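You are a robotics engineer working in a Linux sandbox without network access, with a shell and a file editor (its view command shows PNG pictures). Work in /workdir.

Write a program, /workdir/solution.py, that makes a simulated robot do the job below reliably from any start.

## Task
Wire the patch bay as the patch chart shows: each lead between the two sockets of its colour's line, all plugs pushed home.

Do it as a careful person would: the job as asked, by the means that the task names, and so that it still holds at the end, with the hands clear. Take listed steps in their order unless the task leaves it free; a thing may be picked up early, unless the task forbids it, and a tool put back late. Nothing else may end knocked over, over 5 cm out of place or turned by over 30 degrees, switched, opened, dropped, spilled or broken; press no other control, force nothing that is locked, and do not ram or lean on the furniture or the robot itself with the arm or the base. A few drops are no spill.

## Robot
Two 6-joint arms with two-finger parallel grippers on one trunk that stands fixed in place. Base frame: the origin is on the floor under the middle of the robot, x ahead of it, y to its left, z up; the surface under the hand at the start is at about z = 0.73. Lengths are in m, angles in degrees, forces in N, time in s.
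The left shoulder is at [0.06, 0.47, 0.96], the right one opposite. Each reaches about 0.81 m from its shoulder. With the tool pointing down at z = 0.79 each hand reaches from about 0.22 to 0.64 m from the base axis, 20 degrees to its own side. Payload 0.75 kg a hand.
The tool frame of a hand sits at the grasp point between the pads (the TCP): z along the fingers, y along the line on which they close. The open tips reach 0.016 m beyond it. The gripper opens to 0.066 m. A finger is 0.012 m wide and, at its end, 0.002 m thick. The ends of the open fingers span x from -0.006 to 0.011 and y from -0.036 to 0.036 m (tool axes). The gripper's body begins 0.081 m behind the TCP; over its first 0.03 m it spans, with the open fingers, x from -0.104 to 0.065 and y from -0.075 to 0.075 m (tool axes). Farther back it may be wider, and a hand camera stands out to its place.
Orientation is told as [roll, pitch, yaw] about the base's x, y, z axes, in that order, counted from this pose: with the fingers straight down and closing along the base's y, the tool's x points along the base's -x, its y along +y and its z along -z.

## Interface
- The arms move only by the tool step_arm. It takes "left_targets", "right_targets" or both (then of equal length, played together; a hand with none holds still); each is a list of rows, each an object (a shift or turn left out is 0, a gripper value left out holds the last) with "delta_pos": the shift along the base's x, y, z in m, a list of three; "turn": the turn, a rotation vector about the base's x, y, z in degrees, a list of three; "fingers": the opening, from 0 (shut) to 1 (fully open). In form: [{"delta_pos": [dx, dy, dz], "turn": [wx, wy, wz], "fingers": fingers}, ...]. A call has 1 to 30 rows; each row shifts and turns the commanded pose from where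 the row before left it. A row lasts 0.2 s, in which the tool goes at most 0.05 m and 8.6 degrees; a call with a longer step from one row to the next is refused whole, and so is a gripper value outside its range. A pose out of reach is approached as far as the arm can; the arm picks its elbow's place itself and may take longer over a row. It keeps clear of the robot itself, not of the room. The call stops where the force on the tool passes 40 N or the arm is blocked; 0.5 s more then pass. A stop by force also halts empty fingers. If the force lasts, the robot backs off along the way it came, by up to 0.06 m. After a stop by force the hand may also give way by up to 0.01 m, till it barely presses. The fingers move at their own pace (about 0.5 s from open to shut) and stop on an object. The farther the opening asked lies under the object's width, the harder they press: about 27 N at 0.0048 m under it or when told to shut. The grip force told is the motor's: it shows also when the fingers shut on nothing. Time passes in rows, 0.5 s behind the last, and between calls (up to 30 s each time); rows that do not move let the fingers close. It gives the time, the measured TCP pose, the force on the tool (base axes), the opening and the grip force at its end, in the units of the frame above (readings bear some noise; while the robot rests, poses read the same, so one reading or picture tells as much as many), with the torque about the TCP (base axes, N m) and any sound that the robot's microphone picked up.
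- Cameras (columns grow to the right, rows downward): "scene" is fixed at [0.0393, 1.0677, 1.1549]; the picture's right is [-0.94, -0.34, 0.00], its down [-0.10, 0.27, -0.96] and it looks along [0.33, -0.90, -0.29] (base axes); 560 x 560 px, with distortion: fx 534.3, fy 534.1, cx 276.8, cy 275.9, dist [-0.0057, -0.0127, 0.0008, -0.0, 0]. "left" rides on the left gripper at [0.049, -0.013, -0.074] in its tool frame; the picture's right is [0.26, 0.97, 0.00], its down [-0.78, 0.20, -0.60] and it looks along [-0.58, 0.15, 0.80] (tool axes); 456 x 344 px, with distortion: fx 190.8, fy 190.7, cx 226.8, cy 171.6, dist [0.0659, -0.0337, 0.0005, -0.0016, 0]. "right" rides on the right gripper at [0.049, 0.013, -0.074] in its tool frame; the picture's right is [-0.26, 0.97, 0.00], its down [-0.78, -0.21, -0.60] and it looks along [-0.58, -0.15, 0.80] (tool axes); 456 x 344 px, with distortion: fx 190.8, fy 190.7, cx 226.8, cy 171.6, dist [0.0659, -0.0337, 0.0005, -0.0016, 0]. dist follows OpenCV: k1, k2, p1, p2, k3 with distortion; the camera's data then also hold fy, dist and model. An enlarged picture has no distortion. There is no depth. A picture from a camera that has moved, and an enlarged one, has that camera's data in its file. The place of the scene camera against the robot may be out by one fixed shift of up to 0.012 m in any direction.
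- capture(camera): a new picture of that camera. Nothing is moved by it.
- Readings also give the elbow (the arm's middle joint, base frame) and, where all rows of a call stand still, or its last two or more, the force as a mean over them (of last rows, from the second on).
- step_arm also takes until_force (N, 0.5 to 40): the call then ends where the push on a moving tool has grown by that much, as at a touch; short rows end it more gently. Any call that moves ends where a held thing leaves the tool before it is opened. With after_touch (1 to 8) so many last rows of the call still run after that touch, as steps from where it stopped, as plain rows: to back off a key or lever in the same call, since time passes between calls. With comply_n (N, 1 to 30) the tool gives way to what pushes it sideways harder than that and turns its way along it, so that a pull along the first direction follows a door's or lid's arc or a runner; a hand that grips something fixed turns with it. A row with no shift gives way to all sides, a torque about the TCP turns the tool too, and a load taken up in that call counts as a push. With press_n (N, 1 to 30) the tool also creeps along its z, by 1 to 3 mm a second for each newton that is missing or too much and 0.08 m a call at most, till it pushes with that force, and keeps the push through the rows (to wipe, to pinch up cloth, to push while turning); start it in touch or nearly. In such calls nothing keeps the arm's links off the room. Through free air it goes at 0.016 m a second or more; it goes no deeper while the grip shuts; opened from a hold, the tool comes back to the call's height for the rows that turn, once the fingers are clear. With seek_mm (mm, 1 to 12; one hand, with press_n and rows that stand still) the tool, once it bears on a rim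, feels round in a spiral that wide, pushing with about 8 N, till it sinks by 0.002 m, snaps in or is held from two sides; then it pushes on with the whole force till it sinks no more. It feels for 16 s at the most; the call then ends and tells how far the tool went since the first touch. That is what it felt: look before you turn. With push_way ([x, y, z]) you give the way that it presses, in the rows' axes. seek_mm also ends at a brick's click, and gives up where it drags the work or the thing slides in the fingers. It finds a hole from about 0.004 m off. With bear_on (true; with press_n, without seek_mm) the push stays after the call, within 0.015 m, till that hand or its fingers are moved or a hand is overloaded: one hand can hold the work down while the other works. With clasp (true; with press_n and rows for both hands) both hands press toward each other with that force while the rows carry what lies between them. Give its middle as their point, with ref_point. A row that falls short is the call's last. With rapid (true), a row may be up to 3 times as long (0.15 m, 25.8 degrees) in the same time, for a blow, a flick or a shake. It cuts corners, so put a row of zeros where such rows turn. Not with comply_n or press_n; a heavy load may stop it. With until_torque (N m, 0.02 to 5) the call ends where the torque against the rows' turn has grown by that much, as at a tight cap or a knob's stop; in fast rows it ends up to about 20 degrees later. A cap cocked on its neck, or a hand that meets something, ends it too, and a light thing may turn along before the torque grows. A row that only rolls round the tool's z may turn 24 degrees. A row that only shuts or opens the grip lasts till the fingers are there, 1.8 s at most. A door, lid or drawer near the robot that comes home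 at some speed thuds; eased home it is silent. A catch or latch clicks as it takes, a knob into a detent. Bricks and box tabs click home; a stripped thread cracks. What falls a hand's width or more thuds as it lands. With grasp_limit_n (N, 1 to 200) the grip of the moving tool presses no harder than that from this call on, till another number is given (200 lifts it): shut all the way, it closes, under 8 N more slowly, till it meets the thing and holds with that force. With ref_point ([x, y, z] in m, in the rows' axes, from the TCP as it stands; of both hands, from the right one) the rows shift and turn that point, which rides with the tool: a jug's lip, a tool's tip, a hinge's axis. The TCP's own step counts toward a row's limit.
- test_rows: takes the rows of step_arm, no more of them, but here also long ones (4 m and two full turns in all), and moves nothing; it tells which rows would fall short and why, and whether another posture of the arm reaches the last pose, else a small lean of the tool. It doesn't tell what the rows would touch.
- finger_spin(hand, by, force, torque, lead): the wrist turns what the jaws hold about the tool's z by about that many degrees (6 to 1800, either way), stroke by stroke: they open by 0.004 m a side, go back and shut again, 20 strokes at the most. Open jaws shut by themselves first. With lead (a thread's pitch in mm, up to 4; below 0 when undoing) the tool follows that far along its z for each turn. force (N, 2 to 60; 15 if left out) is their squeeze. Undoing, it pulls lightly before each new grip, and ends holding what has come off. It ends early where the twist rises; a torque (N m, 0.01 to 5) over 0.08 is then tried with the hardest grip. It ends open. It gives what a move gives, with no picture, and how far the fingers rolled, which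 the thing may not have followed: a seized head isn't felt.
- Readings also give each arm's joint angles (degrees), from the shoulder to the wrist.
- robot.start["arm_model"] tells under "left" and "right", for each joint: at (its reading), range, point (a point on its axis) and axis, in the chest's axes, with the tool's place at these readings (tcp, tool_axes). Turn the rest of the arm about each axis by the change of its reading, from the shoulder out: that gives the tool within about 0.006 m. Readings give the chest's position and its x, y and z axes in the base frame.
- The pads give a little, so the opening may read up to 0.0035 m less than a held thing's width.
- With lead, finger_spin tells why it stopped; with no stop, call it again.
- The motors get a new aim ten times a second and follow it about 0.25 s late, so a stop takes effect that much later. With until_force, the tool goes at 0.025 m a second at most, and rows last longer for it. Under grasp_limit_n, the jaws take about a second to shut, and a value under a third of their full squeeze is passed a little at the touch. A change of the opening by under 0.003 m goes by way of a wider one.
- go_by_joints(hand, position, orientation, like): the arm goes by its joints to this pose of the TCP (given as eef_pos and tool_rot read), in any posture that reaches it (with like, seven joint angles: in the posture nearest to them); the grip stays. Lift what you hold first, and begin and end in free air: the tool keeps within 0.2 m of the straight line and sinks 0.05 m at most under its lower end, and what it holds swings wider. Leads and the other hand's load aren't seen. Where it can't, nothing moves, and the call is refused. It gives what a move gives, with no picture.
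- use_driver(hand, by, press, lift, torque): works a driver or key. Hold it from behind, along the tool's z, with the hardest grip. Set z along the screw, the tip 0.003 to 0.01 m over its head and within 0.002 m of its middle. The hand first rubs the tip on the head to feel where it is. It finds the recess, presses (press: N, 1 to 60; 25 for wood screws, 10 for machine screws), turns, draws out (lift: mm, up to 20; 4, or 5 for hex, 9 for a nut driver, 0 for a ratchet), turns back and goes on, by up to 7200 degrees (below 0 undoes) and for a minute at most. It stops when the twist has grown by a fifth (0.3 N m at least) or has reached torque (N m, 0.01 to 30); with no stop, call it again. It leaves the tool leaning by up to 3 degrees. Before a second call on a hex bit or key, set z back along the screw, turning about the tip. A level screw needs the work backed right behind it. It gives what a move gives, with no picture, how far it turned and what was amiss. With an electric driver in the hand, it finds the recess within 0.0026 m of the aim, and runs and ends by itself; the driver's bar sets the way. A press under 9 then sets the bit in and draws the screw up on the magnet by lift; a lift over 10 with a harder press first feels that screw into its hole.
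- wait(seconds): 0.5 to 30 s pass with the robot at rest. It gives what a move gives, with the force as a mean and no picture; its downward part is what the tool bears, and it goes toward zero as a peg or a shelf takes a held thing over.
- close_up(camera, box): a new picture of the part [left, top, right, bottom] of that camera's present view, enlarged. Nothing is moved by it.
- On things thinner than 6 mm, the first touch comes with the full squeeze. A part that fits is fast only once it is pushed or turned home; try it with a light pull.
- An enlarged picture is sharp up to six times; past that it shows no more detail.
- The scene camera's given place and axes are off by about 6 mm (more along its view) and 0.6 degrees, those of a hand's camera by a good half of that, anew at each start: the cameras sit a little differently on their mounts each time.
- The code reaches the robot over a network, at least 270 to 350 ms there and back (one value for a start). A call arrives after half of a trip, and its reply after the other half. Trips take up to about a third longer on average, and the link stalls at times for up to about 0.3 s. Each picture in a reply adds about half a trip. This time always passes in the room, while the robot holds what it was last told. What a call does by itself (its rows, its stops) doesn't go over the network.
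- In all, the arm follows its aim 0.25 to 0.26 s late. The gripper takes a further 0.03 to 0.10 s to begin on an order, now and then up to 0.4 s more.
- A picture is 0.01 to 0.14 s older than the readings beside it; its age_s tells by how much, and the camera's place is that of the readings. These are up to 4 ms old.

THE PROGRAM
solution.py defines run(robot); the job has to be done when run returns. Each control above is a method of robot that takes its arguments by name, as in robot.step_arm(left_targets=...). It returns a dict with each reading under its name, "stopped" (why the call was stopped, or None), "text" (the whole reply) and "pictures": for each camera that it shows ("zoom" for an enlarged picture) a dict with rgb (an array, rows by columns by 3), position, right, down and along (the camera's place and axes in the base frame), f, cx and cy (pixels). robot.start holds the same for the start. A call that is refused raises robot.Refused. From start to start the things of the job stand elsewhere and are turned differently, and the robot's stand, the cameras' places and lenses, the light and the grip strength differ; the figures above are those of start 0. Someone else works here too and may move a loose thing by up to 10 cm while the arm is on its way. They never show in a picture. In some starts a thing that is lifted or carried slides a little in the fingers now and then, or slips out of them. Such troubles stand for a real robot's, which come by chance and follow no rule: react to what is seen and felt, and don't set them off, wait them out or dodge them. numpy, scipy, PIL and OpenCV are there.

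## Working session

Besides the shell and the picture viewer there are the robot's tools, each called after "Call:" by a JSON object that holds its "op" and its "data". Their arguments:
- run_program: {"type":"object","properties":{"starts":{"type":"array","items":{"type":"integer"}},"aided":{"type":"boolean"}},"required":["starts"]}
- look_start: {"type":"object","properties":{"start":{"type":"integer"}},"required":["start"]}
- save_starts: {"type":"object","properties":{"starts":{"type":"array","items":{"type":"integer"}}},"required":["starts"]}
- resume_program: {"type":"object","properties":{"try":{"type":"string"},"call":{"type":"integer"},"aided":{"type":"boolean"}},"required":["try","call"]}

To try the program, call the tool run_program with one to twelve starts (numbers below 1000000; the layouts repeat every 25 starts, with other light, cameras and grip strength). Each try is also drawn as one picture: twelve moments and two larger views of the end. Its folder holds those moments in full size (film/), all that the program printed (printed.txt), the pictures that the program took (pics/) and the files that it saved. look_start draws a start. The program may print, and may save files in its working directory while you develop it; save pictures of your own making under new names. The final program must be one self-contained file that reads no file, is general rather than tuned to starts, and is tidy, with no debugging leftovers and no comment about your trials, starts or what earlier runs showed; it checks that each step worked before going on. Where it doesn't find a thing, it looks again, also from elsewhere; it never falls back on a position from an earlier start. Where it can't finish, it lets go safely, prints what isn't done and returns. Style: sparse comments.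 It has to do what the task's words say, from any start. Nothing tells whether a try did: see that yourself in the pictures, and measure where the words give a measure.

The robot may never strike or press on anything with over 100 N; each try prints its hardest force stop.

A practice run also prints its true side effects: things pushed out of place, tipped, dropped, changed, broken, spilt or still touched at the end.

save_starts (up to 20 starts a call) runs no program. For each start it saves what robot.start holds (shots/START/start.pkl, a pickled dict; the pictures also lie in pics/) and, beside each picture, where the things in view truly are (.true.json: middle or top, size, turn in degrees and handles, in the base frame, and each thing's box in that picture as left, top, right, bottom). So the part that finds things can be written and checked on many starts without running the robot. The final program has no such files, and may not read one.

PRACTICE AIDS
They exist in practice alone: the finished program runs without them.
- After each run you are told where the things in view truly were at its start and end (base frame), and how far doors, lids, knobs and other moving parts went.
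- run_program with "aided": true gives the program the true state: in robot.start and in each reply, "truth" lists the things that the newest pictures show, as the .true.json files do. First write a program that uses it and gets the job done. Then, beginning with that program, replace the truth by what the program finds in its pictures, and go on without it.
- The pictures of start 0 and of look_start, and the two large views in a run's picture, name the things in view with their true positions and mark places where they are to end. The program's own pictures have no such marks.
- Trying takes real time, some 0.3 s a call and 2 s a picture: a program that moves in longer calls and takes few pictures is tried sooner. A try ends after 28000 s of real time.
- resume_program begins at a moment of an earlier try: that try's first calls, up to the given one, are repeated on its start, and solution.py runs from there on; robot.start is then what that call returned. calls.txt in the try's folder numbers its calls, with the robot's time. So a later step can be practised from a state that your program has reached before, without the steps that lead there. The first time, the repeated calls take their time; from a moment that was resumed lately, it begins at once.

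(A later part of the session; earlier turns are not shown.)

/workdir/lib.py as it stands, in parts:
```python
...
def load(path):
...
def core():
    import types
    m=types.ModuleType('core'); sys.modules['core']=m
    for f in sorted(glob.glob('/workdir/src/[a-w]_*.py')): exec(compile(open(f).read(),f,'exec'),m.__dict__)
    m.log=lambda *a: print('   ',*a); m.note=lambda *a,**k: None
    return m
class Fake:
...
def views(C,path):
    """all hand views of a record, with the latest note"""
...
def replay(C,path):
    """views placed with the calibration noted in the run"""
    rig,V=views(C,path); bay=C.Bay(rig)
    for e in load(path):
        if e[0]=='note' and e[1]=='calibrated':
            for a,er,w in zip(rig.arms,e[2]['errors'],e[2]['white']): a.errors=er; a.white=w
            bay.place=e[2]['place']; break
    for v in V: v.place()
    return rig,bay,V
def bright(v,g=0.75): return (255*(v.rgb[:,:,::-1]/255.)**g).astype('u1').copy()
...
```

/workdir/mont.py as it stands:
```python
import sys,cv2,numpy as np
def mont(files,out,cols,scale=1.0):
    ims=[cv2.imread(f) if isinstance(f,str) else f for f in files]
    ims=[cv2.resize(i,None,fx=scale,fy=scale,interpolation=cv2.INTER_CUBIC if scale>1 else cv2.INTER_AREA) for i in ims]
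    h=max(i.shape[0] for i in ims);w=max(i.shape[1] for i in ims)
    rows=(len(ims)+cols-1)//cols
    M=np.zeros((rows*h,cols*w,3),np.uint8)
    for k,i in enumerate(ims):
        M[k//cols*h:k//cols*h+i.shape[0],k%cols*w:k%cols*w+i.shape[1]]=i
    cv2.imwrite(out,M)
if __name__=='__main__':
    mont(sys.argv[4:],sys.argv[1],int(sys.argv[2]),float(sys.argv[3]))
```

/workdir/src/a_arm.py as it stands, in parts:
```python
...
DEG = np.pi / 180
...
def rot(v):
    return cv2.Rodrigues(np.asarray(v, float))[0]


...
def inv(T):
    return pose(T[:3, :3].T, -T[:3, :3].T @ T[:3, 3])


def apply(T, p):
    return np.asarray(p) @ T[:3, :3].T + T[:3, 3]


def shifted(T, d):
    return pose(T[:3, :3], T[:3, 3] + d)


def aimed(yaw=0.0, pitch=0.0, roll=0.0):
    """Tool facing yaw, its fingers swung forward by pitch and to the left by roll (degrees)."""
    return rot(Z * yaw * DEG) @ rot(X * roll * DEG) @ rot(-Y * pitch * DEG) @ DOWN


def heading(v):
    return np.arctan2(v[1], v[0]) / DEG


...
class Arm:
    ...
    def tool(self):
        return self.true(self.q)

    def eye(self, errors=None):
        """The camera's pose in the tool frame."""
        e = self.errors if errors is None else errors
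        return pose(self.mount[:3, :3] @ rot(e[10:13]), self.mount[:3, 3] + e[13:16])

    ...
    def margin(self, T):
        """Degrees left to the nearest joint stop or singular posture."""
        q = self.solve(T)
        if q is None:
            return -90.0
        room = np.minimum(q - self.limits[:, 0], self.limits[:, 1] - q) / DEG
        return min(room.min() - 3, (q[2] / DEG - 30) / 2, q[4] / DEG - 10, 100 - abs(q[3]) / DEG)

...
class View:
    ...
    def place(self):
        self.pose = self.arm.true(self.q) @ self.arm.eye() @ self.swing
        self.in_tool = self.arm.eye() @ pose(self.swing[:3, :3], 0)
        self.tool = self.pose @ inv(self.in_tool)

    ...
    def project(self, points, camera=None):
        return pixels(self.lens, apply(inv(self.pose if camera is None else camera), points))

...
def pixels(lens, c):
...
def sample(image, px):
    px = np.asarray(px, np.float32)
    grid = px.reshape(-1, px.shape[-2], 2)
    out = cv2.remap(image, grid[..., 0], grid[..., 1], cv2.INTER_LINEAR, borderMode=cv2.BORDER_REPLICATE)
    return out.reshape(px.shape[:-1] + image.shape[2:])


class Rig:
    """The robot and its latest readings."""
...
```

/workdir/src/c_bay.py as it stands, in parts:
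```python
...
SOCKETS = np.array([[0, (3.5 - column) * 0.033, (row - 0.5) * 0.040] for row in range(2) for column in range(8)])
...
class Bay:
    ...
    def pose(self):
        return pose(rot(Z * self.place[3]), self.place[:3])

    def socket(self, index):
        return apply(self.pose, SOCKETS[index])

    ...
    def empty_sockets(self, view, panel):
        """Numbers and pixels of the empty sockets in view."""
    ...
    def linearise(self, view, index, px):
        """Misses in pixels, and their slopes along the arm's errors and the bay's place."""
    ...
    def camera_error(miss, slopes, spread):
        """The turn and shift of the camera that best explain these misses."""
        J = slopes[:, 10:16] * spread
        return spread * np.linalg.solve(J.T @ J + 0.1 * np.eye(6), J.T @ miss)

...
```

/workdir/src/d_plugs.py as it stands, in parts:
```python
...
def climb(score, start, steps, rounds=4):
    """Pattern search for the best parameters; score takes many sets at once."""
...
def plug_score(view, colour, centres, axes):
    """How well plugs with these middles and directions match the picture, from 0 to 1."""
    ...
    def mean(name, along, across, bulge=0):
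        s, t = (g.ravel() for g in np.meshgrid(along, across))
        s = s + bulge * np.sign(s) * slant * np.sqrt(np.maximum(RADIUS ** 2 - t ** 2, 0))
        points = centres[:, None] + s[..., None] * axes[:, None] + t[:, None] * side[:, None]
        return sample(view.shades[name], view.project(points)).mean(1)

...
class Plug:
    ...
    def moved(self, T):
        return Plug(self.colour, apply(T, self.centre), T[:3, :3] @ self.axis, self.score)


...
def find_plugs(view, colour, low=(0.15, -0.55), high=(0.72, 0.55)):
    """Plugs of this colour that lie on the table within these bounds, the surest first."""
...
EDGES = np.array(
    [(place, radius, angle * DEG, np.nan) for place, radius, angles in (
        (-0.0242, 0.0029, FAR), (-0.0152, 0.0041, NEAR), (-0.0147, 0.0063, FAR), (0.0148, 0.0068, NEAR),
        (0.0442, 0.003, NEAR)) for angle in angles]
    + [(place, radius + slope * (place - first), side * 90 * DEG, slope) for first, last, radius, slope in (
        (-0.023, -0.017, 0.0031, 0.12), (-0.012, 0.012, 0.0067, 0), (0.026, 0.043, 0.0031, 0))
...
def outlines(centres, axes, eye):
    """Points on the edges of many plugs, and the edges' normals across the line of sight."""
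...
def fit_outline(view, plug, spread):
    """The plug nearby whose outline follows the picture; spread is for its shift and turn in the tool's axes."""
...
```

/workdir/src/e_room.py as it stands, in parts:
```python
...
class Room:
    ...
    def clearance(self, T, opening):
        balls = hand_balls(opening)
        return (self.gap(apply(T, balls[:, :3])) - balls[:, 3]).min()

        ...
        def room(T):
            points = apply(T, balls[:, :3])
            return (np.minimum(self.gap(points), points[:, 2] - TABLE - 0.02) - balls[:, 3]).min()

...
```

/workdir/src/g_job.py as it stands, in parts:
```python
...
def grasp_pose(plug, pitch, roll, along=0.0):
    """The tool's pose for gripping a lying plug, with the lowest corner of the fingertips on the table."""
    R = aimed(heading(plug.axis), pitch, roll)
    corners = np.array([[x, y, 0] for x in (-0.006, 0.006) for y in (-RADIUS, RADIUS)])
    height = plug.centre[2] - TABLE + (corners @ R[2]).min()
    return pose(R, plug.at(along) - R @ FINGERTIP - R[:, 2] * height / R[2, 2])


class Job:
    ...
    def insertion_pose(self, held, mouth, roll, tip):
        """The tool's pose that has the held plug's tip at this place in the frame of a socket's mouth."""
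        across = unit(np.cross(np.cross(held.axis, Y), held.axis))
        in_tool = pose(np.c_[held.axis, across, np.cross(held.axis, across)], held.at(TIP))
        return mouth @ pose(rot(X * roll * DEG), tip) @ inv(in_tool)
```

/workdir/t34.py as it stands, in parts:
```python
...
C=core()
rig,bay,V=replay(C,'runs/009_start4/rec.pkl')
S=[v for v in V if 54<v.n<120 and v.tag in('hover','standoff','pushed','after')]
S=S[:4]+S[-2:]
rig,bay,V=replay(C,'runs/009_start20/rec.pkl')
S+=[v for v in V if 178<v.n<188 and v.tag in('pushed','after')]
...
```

View /workdir/v/lay.png

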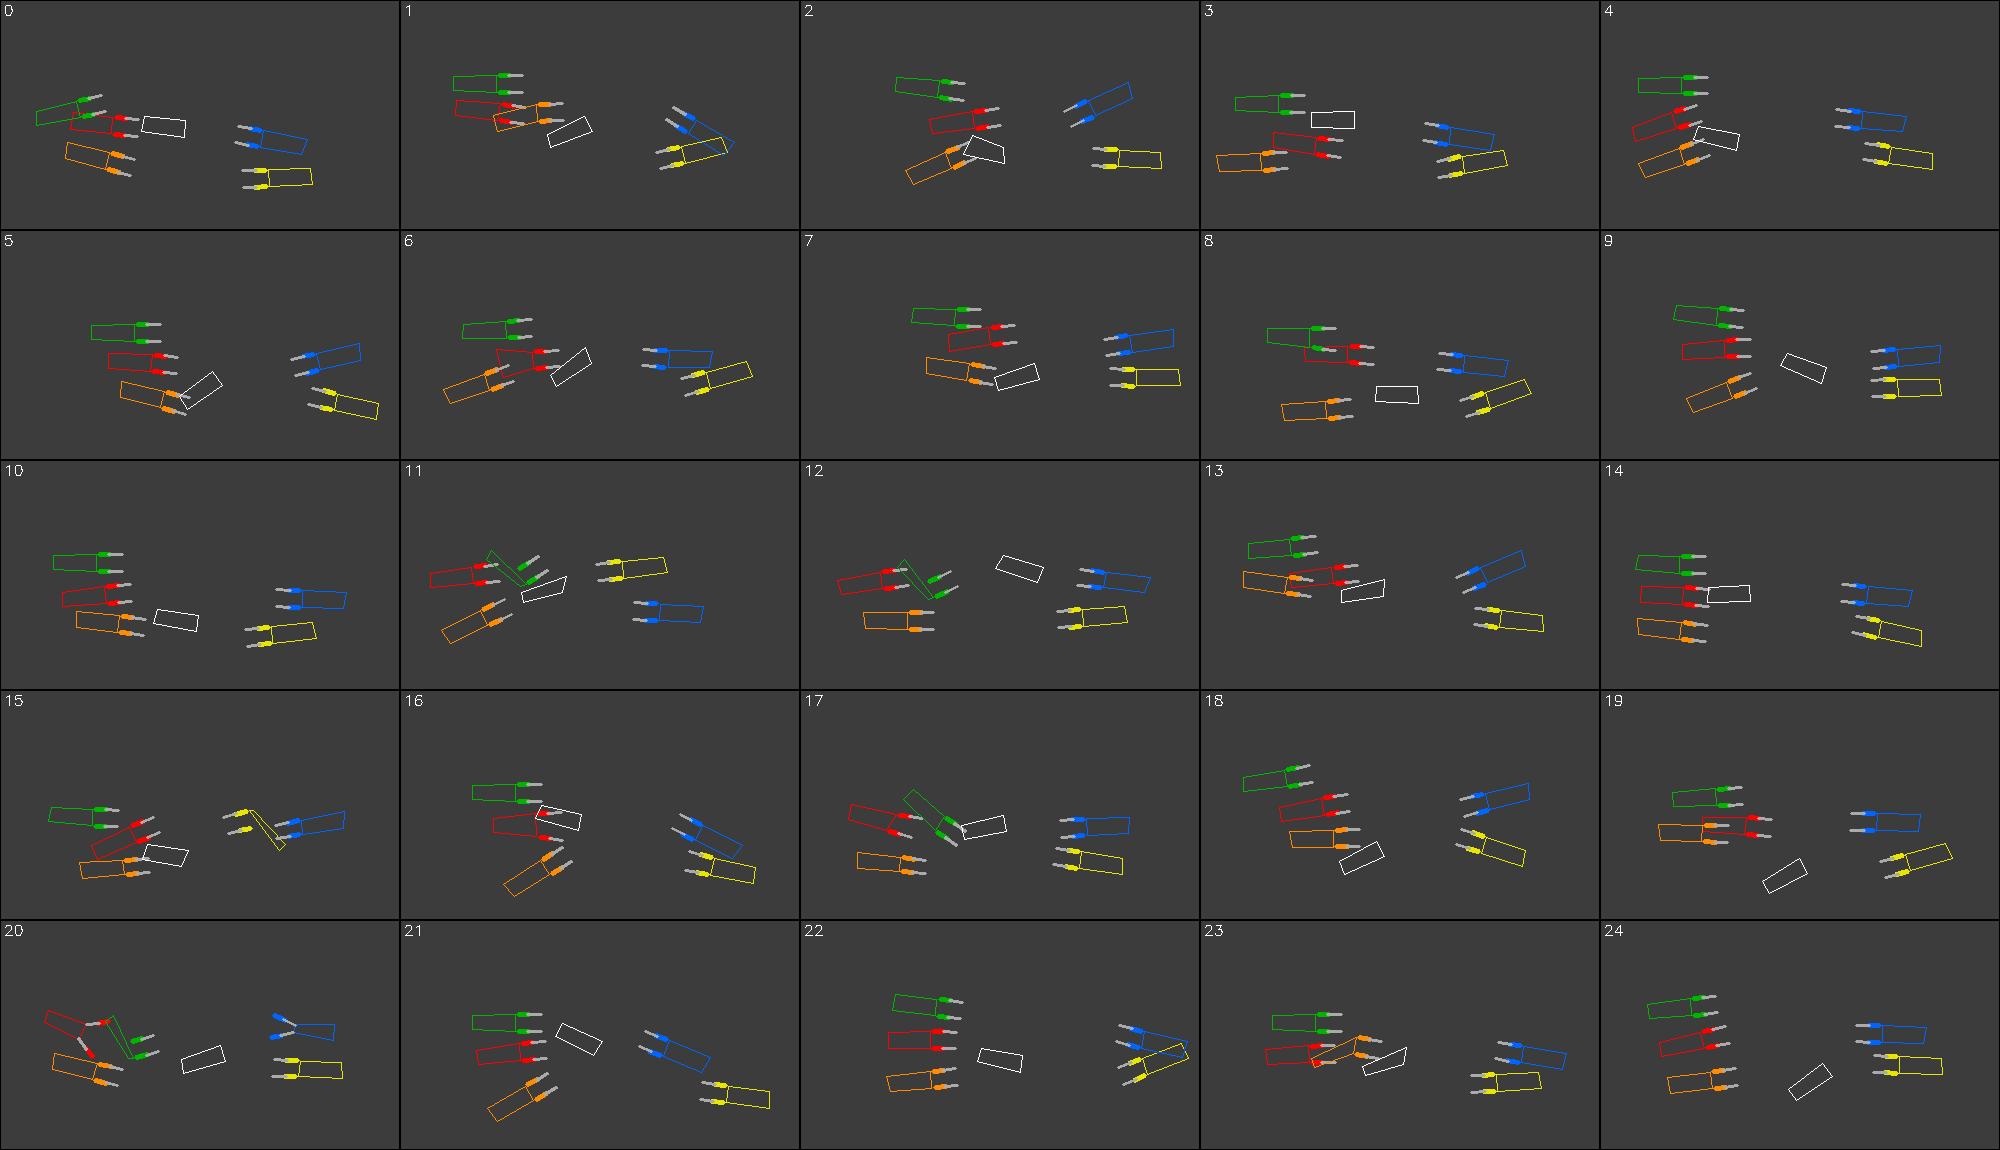

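```bash
cd /workdir && cat > t36.py <<'EOF'
from lib import *
C=core(); import time
st=pickle.load(open('shots/0/start.pkl','rb')); rig=C.Rig(Fake(st)); L,R=rig.arms
print(L.limits/C.DEG, L.shoulder, R.limits.T/C.DEG)
job=C.Job(Fake(st))
# insertion reach for left arm: rows x of panel, cols y
for z in (0.766,0.806):
  for pitch in (15,22,30):
    print('z',z,'pitch',pitch,'   y=', ' '.join(f'{y:6.2f}' for y in np.arange(0.2,-0.23,-0.04)))
    for x in (0.41,0.46,0.51):
        row=[]
        for y in np.arange(0.2,-0.23,-0.04):
            p=C.Plug('red',np.array([0.3,0.2,0.737]),C.X,1); G=C.grasp_pose(p,pitch,0); held=p.moved(C.inv(G))
            m=[L.margin(job.insertion_pose(held,C.pose(np.eye(3),[x,y,z]),r,0.03*C.X)) for r in (0,-15,-30)]
            row.append('%2d'%max(m[0],-9)+'/'+'%-3d'%max(max(m),-9))
        print('   x',x,'             ',' '.join(row))
t=time.time(); [L.margin(G) for _ in range(200)]; print((time.time()-t)/200)
# grasp reach: left arm, list of heading ranges
print('grasp; chars for headings -180..150 step 30: # roll 0 pitch 22, + with variations, . none')
for x in (0.5,0.45,0.4,0.35,0.3,0.25,0.21):
    row=[]
    for y in (0.4,0.3,0.2,0.1,0,-0.1,-0.2):
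        s=''
        for h in range(-180,180,30):
            p=C.Plug('red',np.array([x,y,0.737]),C.rot(C.Z*h*C.DEG)[:,0],1)
            ok=lambda pi,ro: L.margin(C.grasp_pose(p,pi,ro))>3 and L.margin(C.shifted(C.grasp_pose(p,pi,ro),0.05*C.Z))>1
            s+='#' if ok(22,0) else '+' if any(ok(pi,ro) for pi in (14,22) for ro in (0,15,-15,28,-28)) else '.'
        row.append(s[:6]+'|'+s[6:])
    print(x,'  '.join(row))
EOF
python3 t36.py
```

```text
[[-175.  175.]
 [-104.   70.]
 [   2.  178.]
 [-175.  175.]
 [-105.  126.]
 [-175.  175.]] [0.06   0.47   0.9599] [[-175. -104.    2. -175. -105. -175.]
 [ 175.   70.  178.  175.  126.  175.]]
z 0.766 pitch 15    y=   0.20   0.16   0.12   0.08   0.04  -0.00  -0.04  -0.08  -0.12  -0.16  -0.20
   x 0.41               21/21  25/25  30/30  26/26  20/20  14/21   4/15  -9/14  -9/7   -9/-5  -9/-9 
   x 0.46               25/25  29/29  26/26  21/21  15/21   6/16  -9/15  -9/8   -9/-1  -9/-9  -9/-9 
   x 0.51               28/28  24/24  19/22  14/20   6/15  -9/14  -9/8   -9/0   -9/-9  -9/-9  -9/-9 
z 0.766 pitch 22    y=   0.20   0.16   0.12   0.08   0.04  -0.00  -0.04  -0.08  -0.12  -0.16  -0.20
   x 0.41               16/16  21/21  26/26  27/27  22/22  15/21   7/16  -9/10  -9/8   -9/-1  -9/-9 
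   x 0.46               18/18  23/23  27/27  22/22  17/18  10/18  -1/11  -9/10  -9/2   -9/-9  -9/-9 
   x 0.51               22/22  26/26  22/22  17/18  10/17   0/11  -9/10  -9/3   -9/-9  -9/-9  -9/-9 
z 0.766 pitch 30    y=   0.20   0.16   0.12   0.08   0.04  -0.00  -0.04  -0.08  -0.12  -0.16  -0.20
   x 0.41               15/15  19/19  24/24  28/28  22/22  16/19   9/17  -2/10  -9/9   -9/0   -9/-9 
   x 0.46               15/15  19/19  24/24  24/24  18/18  12/19   2/12  -9/11  -9/3   -9/-9  -9/-9 
   x 0.51               16/16  20/20  23/23  19/19  13/17   5/13  -9/8   -9/5   -9/-6  -9/-9  -9/-9 
z 0.806 pitch 15    y=   0.20   0.16   0.12   0.08   0.04  -0.00  -0.04  -0.08  -0.12  -0.16  -0.20
   x 0.41               27/27  31/31  32/32  27/27  21/25  15/23   5/17  -9/19  -9/11  -9/-1  -9/-9 
   x 0.46               30/30  31/31  27/27  22/25  16/24   7/18  -9/19  -9/12  -9/2   -9/-9  -9/-9 
   x 0.51               29/29  25/25  21/27  15/22   7/19  -9/18  -9/12  -9/3   -9/-9  -9/-9  -9/-9 
z 0.806 pitch 22    y=   0.20   0.16   0.12   0.08   0.04  -0.00  -0.04  -0.08  -0.12  -0.16  -0.20
   x 0.41               22/22  26/26  31/31  29/29  24/24  17/25   9/19  -9/15  -9/13  -9/2   -9/-9 
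   x 0.46               24/24  28/28  29/29  25/25  19/23  12/21   0/14  -9/15  -9/6   -9/-9  -9/-9 
   x 0.51               27/27  28/28  24/24  19/22  12/20   2/14  -9/15  -9/7   -9/-9  -9/-9  -9/-9 
z 0.806 pitch 30    y=   0.20   0.16   0.12   0.08   0.04  -0.00  -0.04  -0.08  -0.12  -0.16  -0.20
   x 0.41               19/19  23/23  27/27  31/31  26/26  20/23  12/21   0/14  -9/13  -9/3   -9/-9 
   x 0.46               19/19  23/23  28/28  27/27  22/22  15/23   6/17  -9/15  -9/7   -9/-9  -9/-9 
   x 0.51               20/20  24/24  27/27  22/22  16/21   8/17  -9/12  -9/9   -9/-2  -9/-9  -9/-9 
0.0023490583896636965
grasp; chars for headings -180..150 step 30: # roll 0 pitch 22, + with variations, . none
0.5 +#####|+#####  ######|#####+  +#####|####++  .+####|##++..  .+++##|+++...  ......|......  ......|......
0.45 +####+|+#####  #####+|#####+  ######|#####+  +#####|###+..  .++###|#++...  ......|......  ......|......
0.4 +####+|+#####  #####+|#####+  #####+|#####+  ######|####+#  ++####|#++...  .+++.+|++....  ......|......
0.35 +####+|+####+  #####+|#####+  ####++|#####+  ######|####+#  +#####|##++.+  .++##+|++....  ......|......
0.3 +####+|+####+  ####++|#####+  ####++|####+#  ####+#|####+#  ######|###+.+  ++####|++....  ......|......
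0.25 +###++|+####+  ####++|####++  ####++|####+#  ####+#|####+#  ######|###++#  ++####|+++...  ......|......
0.21 +##+++|++##++  ###+++|####++  ####+#|####+#  ###++#|####+#  ######|####+#  +#####|#++..+  ..+..+|......
```

```bash
cd /workdir && cat > t37.py <<'EOF'
from lib import *
from mont import mont
C=core(); import time
ims=[]
for s in (0,13,20):
    rig,bay,V=replay(C,f'runs/009_start{s}/rec.pkl')
    H=[v for v in V if v.tag=='hover'][:2]+[v for v in V if v.tag=='after'][-1:]+[v for v in V if v.tag=='scan'][4:5]
    for v in H:
        print(v.tag,v.rgb.shape,v.lens['f'])
        ims.append(cv2.resize(bright(v),(456,344)))
mont(ims,'v/a.png',4,1.0)
EOF
python3 t37.py
```

```text
hover (347, 456, 3) 390.4
hover (347, 456, 3) 352.8
after (347, 456, 3) 494.9
scan (344, 456, 3) 190.8
hover (347, 456, 3) 376.0
hover (347, 456, 3) 344.9
after (347, 456, 3) 479.2
scan (344, 456, 3) 190.8
hover (347, 456, 3) 397.3
hover (347, 456, 3) 358.2
after (347, 456, 3) 457.3
scan (344, 456, 3) 190.8
```

View /workdir/v/a.png

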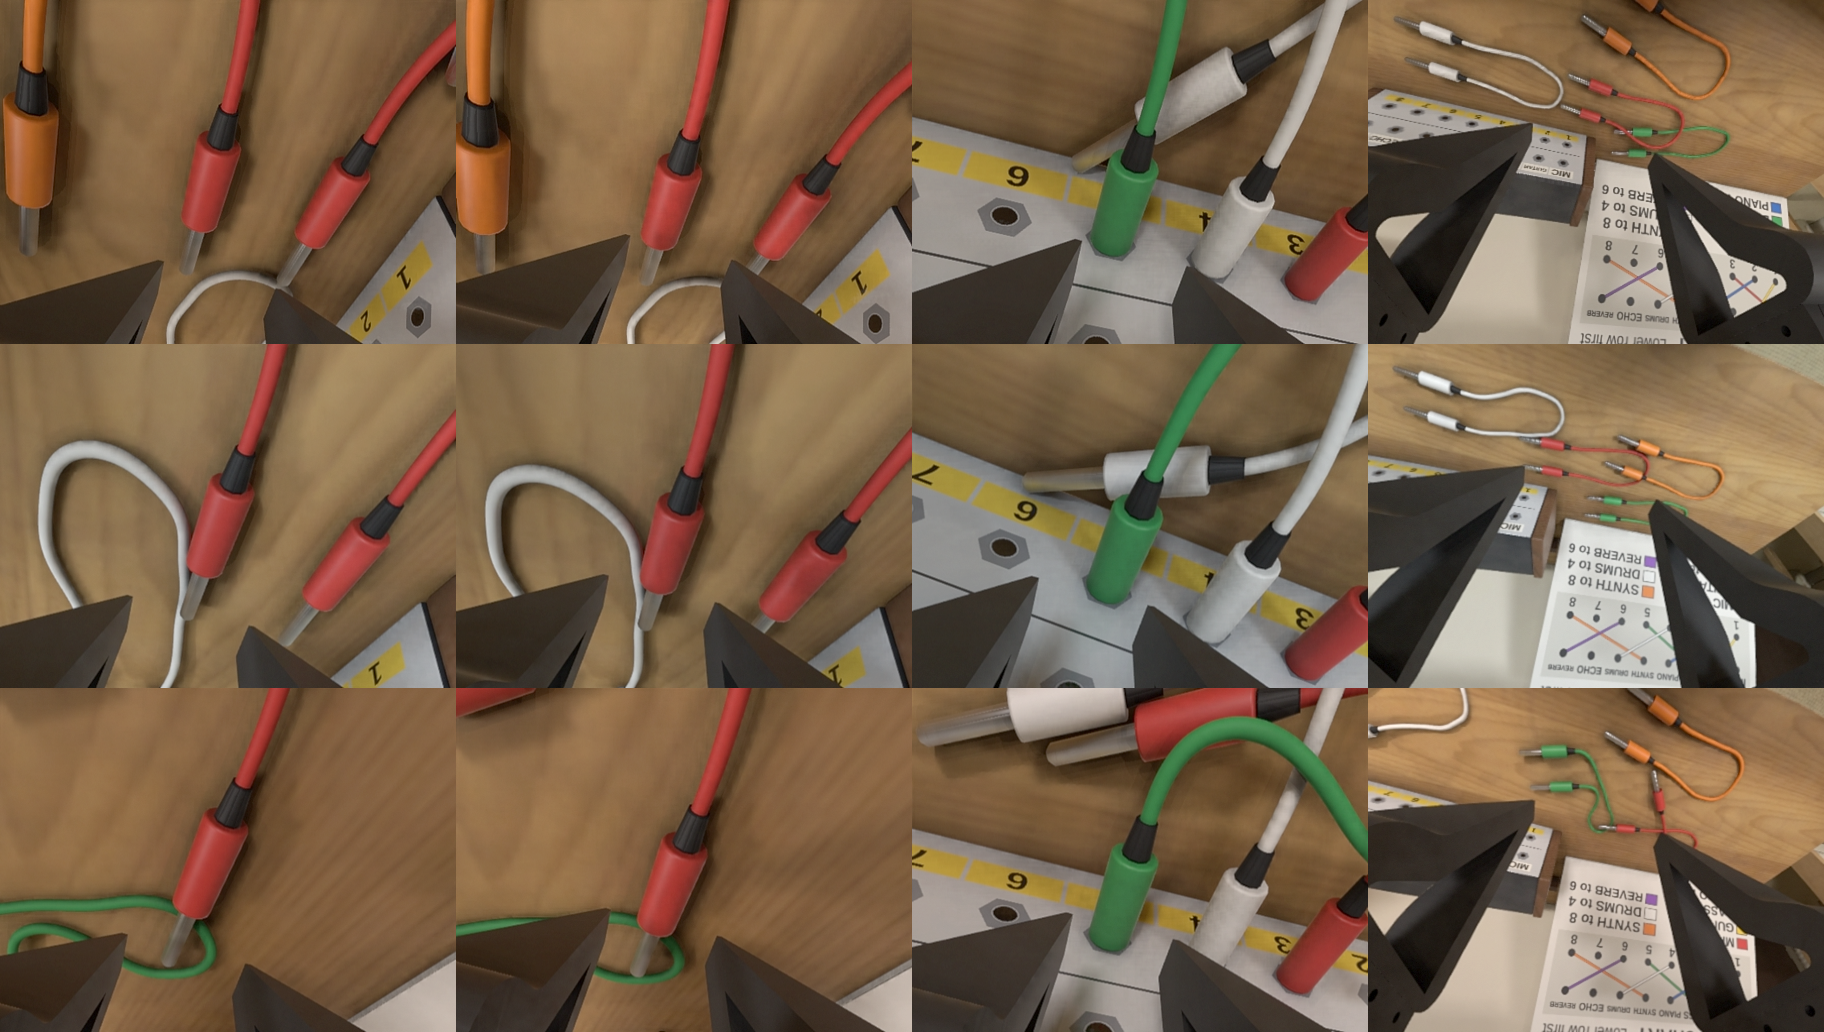

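```bash
cd /workdir && cat > t38.py <<'EOF'
from lib import *
C=core(); import time; X,Y,Z,DEG=C.X,C.Y,C.Z,C.DEG
np.set_printoptions(precision=1)
def refine(views,plug,pen=3.0):
    def placed(P):
        yaw,tilt=P[:,3],P[:,4]
        axes=np.c_[np.cos(yaw)*np.cos(tilt),np.sin(yaw)*np.cos(tilt),np.sin(tilt)]
        sight=plug.centre-views[-1].pose[:3,3]
        return plug.centre+np.c_[P[:,:2],0*yaw]+P[:,2:3]*sight/sight[2],axes
    def score(P):
        c,a=placed(P)
        return np.mean([C.plug_score(v,plug.colour,c,a) for v in views],0)-pen*np.abs(P[:,2])*0
    b,s=C.climb(score,[0,0,0,C.heading(plug.axis)*DEG,0],[0.001,0.001,0.003,3*DEG,5*DEG],3)
    return C.Plug(plug.colour,*(v[0] for v in placed(b[None])),s)
for run in ['009_start0','009_start2','009_start4','009_start9','009_start13','009_start20']:
    rig,bay,V=replay(C,f'runs/{run}/rec.pkl')
    H=[v for v in V if v.tag=='hover']
    for a,b in zip(H,H[1:]):
        if b.n-a.n!=2: continue
        c=a.kw['colour']; g=C.apply(b.tool,[0,0,0.012])
        f=C.find_plugs(b,c,g[:2]-0.03,g[:2]+0.03)
        if not f: continue
        p=f[0]; t=time.time(); q=refine([a,b],p); t=time.time()-t
        def show(q): return f'along {1000*(q.centre-p.centre)@p.axis:5.1f} z {1000*(q.centre[2]-C.TABLE):5.1f} tilt {np.arcsin(q.axis[2])/DEG:5.1f} s {q.score:.2f}'
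        out=[]
        for v in (a,b):
            r=q
            for _ in range(2): r=C.fit_outline(v,r,[0.004,0.002,0.004,3*DEG,6*DEG,3*DEG])
            out.append(show(r))
        print(run[4:],c[:3],f'{p.score:.2f} | mask',show(q),'| edge',*out,f'{t:.2f}')
EOF
python3 t38.py; python3 - <<'EOF'
from lib import *
for e in load('runs/009_start0/rec.pkl'):
    if e[0]!='note' and e[2].get('heard'): print(repr(e[2]['heard']), e[2].keys()); break
EOF
```

```text
start0 red 0.83 | mask along   5.4 z   1.8 tilt  -2.5 s 0.91 | edge along   3.3 z   2.7 tilt  -0.8 s 0.70 along   3.7 z   3.0 tilt  -0.4 s 0.62 0.24
start0 whi 0.80 | mask along  -0.4 z   8.5 tilt  -6.2 s 0.83 | edge along  -1.3 z   7.6 tilt  -2.0 s 0.75 along  -1.7 z   7.9 tilt  -2.3 s 0.70 0.24
start0 gre 0.81 | mask along   4.8 z   2.5 tilt  -5.0 s 0.88 | edge along   5.8 z   0.0 tilt  -1.9 s 0.35 along   2.1 z   4.2 tilt  -3.9 s 0.60 0.25
start2 red 0.83 | mask along   0.4 z   7.8 tilt  -8.8 s 0.87 | edge along  -0.6 z   7.0 tilt  -3.7 s 0.74 along  -1.4 z   8.0 tilt  -3.9 s 0.70 0.17
start2 whi 0.79 | mask along  -1.1 z   9.2 tilt  -7.5 s 0.84 | edge along  -2.9 z   9.8 tilt  -4.6 s 0.74 along  -3.5 z  10.0 tilt  -4.4 s 0.75 0.16
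start2 blu 0.78 | mask along  10.2 z  -7.2 tilt  -2.5 s 0.92 | edge along   7.1 z  -4.5 tilt  -4.7 s 0.34 along   7.8 z  -4.1 tilt  -4.5 s 0.35 0.24
start4 red 0.93 | mask along  -0.3 z   8.5 tilt  -7.5 s 0.95 | edge along  -1.3 z   8.1 tilt  -3.7 s 0.76 along  -1.0 z   8.1 tilt  -6.3 s 0.68 0.36
start4 whi 0.81 | mask along   4.2 z   2.5 tilt  -2.5 s 0.84 | edge along   2.1 z   3.3 tilt  -0.7 s 0.71 along   0.1 z   5.8 tilt  -1.8 s 0.68 0.38
start4 gre 0.86 | mask along   5.2 z   1.0 tilt   1.2 s 0.90 | edge along   2.5 z   3.5 tilt  -0.5 s 0.73 along   2.6 z   3.9 tilt  -0.5 s 0.66 0.35
start9 red 0.86 | mask along   6.8 z   0.2 tilt  -2.5 s 0.91 | edge along   8.0 z  -1.5 tilt  -0.3 s 0.41 along   1.0 z   5.9 tilt  -2.1 s 0.70 0.34
start9 whi 0.73 | mask along   3.2 z   4.0 tilt  -3.7 s 0.75 | edge along   2.6 z   2.4 tilt  -0.3 s 0.55 along   7.4 z  -2.2 tilt   2.3 s 0.36 0.23
start9 pur 0.85 | mask along  -1.5 z   9.2 tilt  -6.2 s 0.85 | edge along  -2.3 z  10.0 tilt  -7.3 s 0.57 along  -1.9 z   9.0 tilt  -7.2 s 0.54 0.25
start13 red 0.86 | mask along   1.8 z   4.8 tilt   1.2 s 0.89 | edge along   0.1 z   6.8 tilt  -2.5 s 0.73 along  -1.3 z   6.8 tilt  -0.4 s 0.85 0.26
start13 whi 0.82 | mask along   1.4 z   5.5 tilt  -2.5 s 0.83 | edge along  -1.3 z   7.6 tilt  -2.6 s 0.69 along   0.3 z   6.0 tilt  -1.7 s 0.65 0.22
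start13 gre 0.76 | mask along   2.3 z   4.0 tilt  -2.5 s 0.82 | edge along   1.7 z   3.9 tilt  -1.3 s 0.66 along   1.4 z   4.8 tilt  -1.3 s 0.63 0.30
start20 red 0.89 | mask along   2.6 z   4.0 tilt  -1.2 s 0.91 | edge along  -0.7 z   7.5 tilt   0.3 s 0.74 along  -1.2 z   8.1 tilt   0.0 s 0.70 0.24
start20 whi 0.81 | mask along   1.0 z   7.0 tilt  -7.5 s 0.84 | edge along  -1.5 z   8.2 tilt  -4.1 s 0.72 along  -1.5 z   7.6 tilt  -3.7 s 0.75 0.22
start20 gre 0.81 | mask along   1.3 z   6.2 tilt  -8.8 s 0.89 | edge along  -1.0 z   7.3 tilt  -4.6 s 0.68 along  -1.1 z   7.6 tilt  -4.4 s 0.67 0.25
'snap' dict_keys(['stopped', 'text', 'time', 'left_eef_pos', 'left_tool_rot', 'left_force', 'left_wrist_torque', 'left_opening', 'left_finger_force', 'left_joint angles', 'left_elbow', 'right_eef_pos', 'right_tool_rot', 'right_force', 'right_wrist_torque', 'right_opening', 'right_finger_force', 'right_joint angles', 'right_elbow', "left joints allow a turn about the tool's z of", 'chest position', 'chest axes', 'heard', 'pictures'])
```

```bash
cd /workdir && cat > t39.py <<'EOF'
from lib import *
C=core(); import time; X,Y,Z,DEG=C.X,C.Y,C.Z,C.DEG
np.set_printoptions(precision=1); C.log=lambda *a:None
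for run in ['009_start0','009_start2','009_start4','009_start9','009_start13','009_start20']:
    rig,bay,V=replay(C,f'runs/{run}/rec.pkl')
    for v in V:
        if v.tag!='after': continue
        c,k=v.kw['colour'],v.kw['sock']
        idx,px=bay.empty_sockets(v,bay.pose)
        P=bay.pose
        if len(idx):
            error=bay.camera_error(*bay.linearise(v,idx,px),5*bay.JITTER)
            R,t=v.pose[:3,:3],v.pose[:3,3]
            P=v.pose@C.inv(C.pose(R@C.rot(error[:3]),t+v.tool[:3,:3]@error[3:]))@bay.pose
        out=''
        for Q in (bay.pose,P):
            g=np.array([[x,y,0] for x in np.arange(-0.042,-0.008,0.0005) for y in np.arange(-0.003,0.0031,0.0005)])
            cs=C.apply(Q,C.SOCKETS[k]+g); ax=np.tile(Q[:3,0],(len(g),1))
            pts,nor=C.outlines(cs,ax,v.pose[:3,3]); use=C.EDGES[:,0]<0.02
            a,b=(C.sample(v.soft,v.project(pts+s*0.0005*nor)) for s in (1,-1))
            e=np.minimum(np.linalg.norm(a-b,axis=2),2.0)[:,use].mean(1)
            m=C.plug_score(v,c,cs,ax)
            out+=f' | mask {g[m.argmax(),:2]*1000} {m.max():.2f} edge {g[e.argmax(),:2]*1000} {e.max():.2f}'
        print(run[4:],c[:3],len(idx),(C.inv(bay.pose)@C.apply(P,C.SOCKETS[k]).tolist().__add__([1]))[:3]*1000-C.SOCKETS[k]*1000,out)
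EOF
python3 t39.py
```

```text
start0 red 3 [-0.4 -0.3 -0.4]  | mask [-14.5  -0.5] 0.86 edge [-16.   -0.5] 1.91 | mask [-14.   0.] 0.88 edge [-15.5   0. ] 1.91
start0 whi 2 [-0.3 -0.3 -0.3]  | mask [-16.   0.] 0.64 edge [-17.   0.] 1.93 | mask [-15.5   0.5] 0.64 edge [-16.5   0.5] 1.92
start0 gre 1 [-0.2 -0.4 -0.2]  | mask [-14.5  -0.5] 0.88 edge [-16.   -0.5] 1.95 | mask [-14.   0.] 0.88 edge [-15.5   0. ] 1.94
start2 red 1 [-0.1  0.1 -0.1]  | mask [-14.   0.] 0.87 edge [-15.5   0. ] 1.92 | mask [-14.   0.] 0.87 edge [-15.5   0. ] 1.89
start2 whi 1 [ 0. -0.  0.]  | mask [-14.5   0.5] 0.68 edge [-14.   0.] 1.79 | mask [-14.5   0.5] 0.68 edge [-14.   0.] 1.79
start2 blu 1 [0.4 0.8 0.3]  | mask [-13.    0.5] 0.85 edge [-15.    0.5] 1.85 | mask [-14.   -0.5] 0.85 edge [-15.5  -0.5] 1.89
start4 red 4 [5.  1.5 0.1]  | mask [-8.5 -1.5] 0.12 edge [-8.5  2. ] 0.49 | mask [-10.   -2.5] 0.12 edge [-10.5   2.5] 0.50
start4 whi 2 [4.8 1.3 0. ]  | mask [-10.    2.5] 0.61 edge [-11.   2.] 1.88 | mask [-15.   1.] 0.60 edge [-15.5   0.5] 1.92
start4 gre 2 [ 4.5  1.2 -0.3]  | mask [-9.5  1.5] 0.88 edge [-10.5   2. ] 1.93 | mask [-13.5   0.5] 0.88 edge [-15.    0.5] 1.94
start9 red 1 [-0.2  0.2 -0.1]  | mask [-14.5   0.5] 0.87 edge [-15.5   0.5] 1.89 | mask [-14.   0.] 0.89 edge [-15.5   0. ] 1.89
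start9 whi 2 [-0.6 -0.3 -0.3]  | mask [-13.  -1.] 0.64 edge [-16.   0.] 1.82 | mask [-12.   -0.5] 0.64 edge [-15.   0.] 1.81
start9 pur 3 [-0.1 -0.1 -0.2]  | mask [-14.5   0. ] 0.90 edge [-15.5   0. ] 1.96 | mask [-14.   0.] 0.90 edge [-15.   0.] 1.94
start13 red 3 [-0.3 -0.1  0.2]  | mask [-14.   0.] 0.88 edge [-15.   0.] 1.92 | mask [-14.   0.] 0.87 edge [-15.   0.] 1.92
start13 whi 2 [-0.1 -0.4  0.6]  | mask [-14.5  -0.5] 0.59 edge [-16.   -0.5] 1.91 | mask [-15.   0.] 0.58 edge [-16.   0.] 1.90
start13 gre 1 [ 0.2 -0.3  0.2]  | mask [-13.5   0. ] 0.88 edge [-15.   -0.5] 1.94 | mask [-14.   0.] 0.88 edge [-15.5   0. ] 1.95
start20 red 2 [ 0.  -0.2 -0.1]  | mask [-14.5  -0.5] 0.88 edge [-15.5  -0.5] 1.90 | mask [-14.5   0. ] 0.88 edge [-15.5   0. ] 1.90
start20 whi 1 [-0.1  0.  -0.1]  | mask [-16.5   0. ] 0.71 edge [-16.5   0. ] 1.95 | mask [-16.5   0. ] 0.70 edge [-16.5   0. ] 1.94
start20 gre 0 [ 0. -0. -0.]  | mask [-14.5   0. ] 0.88 edge [-15.   0.] 1.89 | mask [-14.5   0. ] 0.88 edge [-15.   0.] 1.89
```

```bash
cd /workdir && cat > t40.py <<'EOF'
from lib import *
C=core(); X,Y,Z,DEG=C.X,C.Y,C.Z,C.DEG
np.set_printoptions(precision=3)
st=pickle.load(open('shots/0/start.pkl','rb')); job=C.Job(Fake(st)); L,R=job.arms
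for bx in (0.41,0.51):
  job.bay.place=np.array([bx,0,0.7855,0])
  for a in (L,R):
    for yaw in (-15,15):
      for pitch,z,dx in ((0,1.1,-0.16),(5,1.12,-0.17),(8,1.15,-0.18)):
        T=C.pose(C.aimed(yaw*a.sign,pitch),[bx+dx,0.29*a.sign,z])
        pts=np.array([[bx+x,y*a.sign,0.73] for x in (-0.25,0.05) for y in (-0.03,0.52)])
        px=C.pixels(a.lens,C.apply(C.inv(T@a.eye()),pts))
        tips=C.pixels(a.lens,C.apply(C.inv(a.eye()),[[0.003,s*0.033,0.016] for s in (1,-1)]))
        if a is L: print(bx,a.side,yaw,pitch,z,round(a.margin(T),1),round(job.room.clearance(T,0.066),3),px.round().astype(int).tolist(),tips.round().tolist())
job.bay.place=np.array([0.46,0,0.7855,0])
for pitch in (12,15,22,30,38):
    p=C.Plug('red',np.array([0.3,0.2,0.7367]),C.X,1); G=C.grasp_pose(p,pitch,0,-0.002); held=p.moved(C.inv(G))
    for filled in ({},{2:'a',4:'b'}):
        job.room.filled=filled
        print(pitch,held.centre,[round(job.room.clearance(job.insertion_pose(held,C.pose(np.eye(3),job.bay.socket(3)),r,0.0295*X),0.022),4) for r in (0,10,20,30)])
print(job.bay.place)
import json
for s in (0,2,4,9,13,20):
    rig,bay,V=replay(C,f'runs/009_start{s}/rec.pkl')
    k=[e for e in load(f'runs/009_start{s}/rec.pkl') if e[0]=='note' and e[1]=='calibrated'][0][2]['known']
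    print(s,bay.place,{c:[(round(p['centre'][0]-bay.place[0],2),round(p['centre'][1]-bay.place[1],2)) for p in ps[:2]] for c,ps in k.items() if c in('purple','white','yellow')})
EOF
python3 t40.py | sed 's/np.float64//g'
```

```text
0.41 left -15 0 1.1 26.0 0.146 [[40, -1], [362, -4], [105, 151], [314, 150]] [[286.0, 155.0], [163.0, 126.0]]
0.41 left -15 5 1.12 26.0 0.167 [[47, -16], [370, -20], [113, 135], [315, 137]] [[286.0, 155.0], [163.0, 126.0]]
0.41 left -15 8 1.15 22.4 0.183 [[58, -24], [369, -27], [121, 123], [314, 126]] [[286.0, 155.0], [163.0, 126.0]]
0.41 left 15 0 1.1 26.1 0.146 [[63, -118], [344, 78], [38, 70], [259, 176]] [[286.0, 155.0], [163.0, 126.0]]
0.41 left 15 5 1.12 24.3 0.167 [[59, -147], [346, 64], [44, 54], [259, 161]] [[286.0, 155.0], [163.0, 126.0]]
0.41 left 15 8 1.15 19.4 0.183 [[65, -153], [343, 54], [53, 44], [259, 149]] [[286.0, 155.0], [163.0, 126.0]]
0.51 left -15 0 1.1 25.8 0.146 [[40, -1], [362, -4], [105, 151], [314, 150]] [[286.0, 155.0], [163.0, 126.0]]
0.51 left -15 5 1.12 27.3 0.167 [[47, -16], [370, -20], [113, 135], [315, 137]] [[286.0, 155.0], [163.0, 126.0]]
0.51 left -15 8 1.15 24.6 0.183 [[58, -24], [369, -27], [121, 123], [314, 126]] [[286.0, 155.0], [163.0, 126.0]]
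0.51 left 15 0 1.1 25.9 0.146 [[63, -118], [344, 78], [38, 70], [259, 176]] [[286.0, 155.0], [163.0, 126.0]]
0.51 left 15 5 1.12 25.8 0.167 [[59, -147], [346, 64], [44, 54], [259, 161]] [[286.0, 155.0], [163.0, 126.0]]
0.51 left 15 8 1.15 21.9 0.183 [[65, -153], [343, 54], [53, 44], [259, 149]] [[286.0, 155.0], [163.0, 126.0]]
12 [0.001 0.    0.011] [(0.0032), (0.0032), (0.0032), (0.0032)]
12 [0.001 0.    0.011] [(0.0032), (0.0032), (0.0005), (-0.0039)]
15 [0.001 0.    0.011] [(0.0064), (0.0064), (0.0064), (0.0064)]
15 [0.001 0.    0.011] [(0.0064), (0.005), (0.0005), (-0.0039)]
22 [0.001 0.    0.012] [(0.0087), (0.0087), (0.0087), (0.0087)]
22 [0.001 0.    0.012] [(0.0072), (0.0048), (0.0004), (-0.0039)]
30 [0.001 0.    0.013] [(0.0094), (0.0094), (0.0094), (0.0094)]
30 [0.001 0.    0.013] [(0.0073), (0.0044), (0.0), (-0.0041)]
38 [0.001 0.    0.013] [(0.0101), (0.0101), (0.0101), (0.0101)]
38 [0.001 0.    0.013] [(0.0073), (0.0036), (-0.0005), (-0.0043)]
[0.46  0.    0.785 0.   ]
0 [0.455 0.067 0.786 0.001] {'yellow': [((-0.22), (-0.23)), ((-0.17), (-0.23))], 'purple': [((0.05), (-0.23)), ((0.09), (-0.25))], 'white': [((-0.1), (-0.05)), ((-0.05), (-0.05))]}
2 [ 0.492 -0.092  0.786  0.014] {'yellow': [((-0.21), (-0.2)), ((-0.16), (-0.2))], 'purple': [((0.07), (-0.29)), ((0.12), (-0.29))], 'white': [((-0.2), (0.06)), ((-0.15), (0.06))]}
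4 [ 0.494  0.065  0.786 -0.032] {'yellow': [((-0.2), (-0.27)), ((-0.15), (-0.28))], 'purple': [((0.1), (-0.24)), ((0.14), (-0.22))], 'white': [((-0.17), (0.08)), ((-0.13), (0.07))]}
9 [ 0.483 -0.048  0.787 -0.008] {'yellow': [((-0.19), (-0.19)), ((-0.14), (-0.19))], 'purple': [((0.01), (-0.26)), ((0.04), (-0.29))], 'white': [((-0.12), (-0.05)), ((-0.16), (-0.04))]}
13 [0.488 0.005 0.786 0.046] {'yellow': [((-0.16), (-0.24)), ((-0.21), (-0.24))], 'purple': [((0.1), (-0.26)), ((0.06), (-0.24))], 'white': [((-0.08), (0.01)), ((-0.13), (0.02))]}
20 [ 0.475  0.013  0.786 -0.058] {'yellow': [((-0.16), (-0.26)), ((-0.12), (-0.26))], 'purple': [((0.08), (-0.28)), ((0.12), (-0.28))], 'white': [((-0.12), (-0.11)), ((-0.07), (-0.1))]}
```

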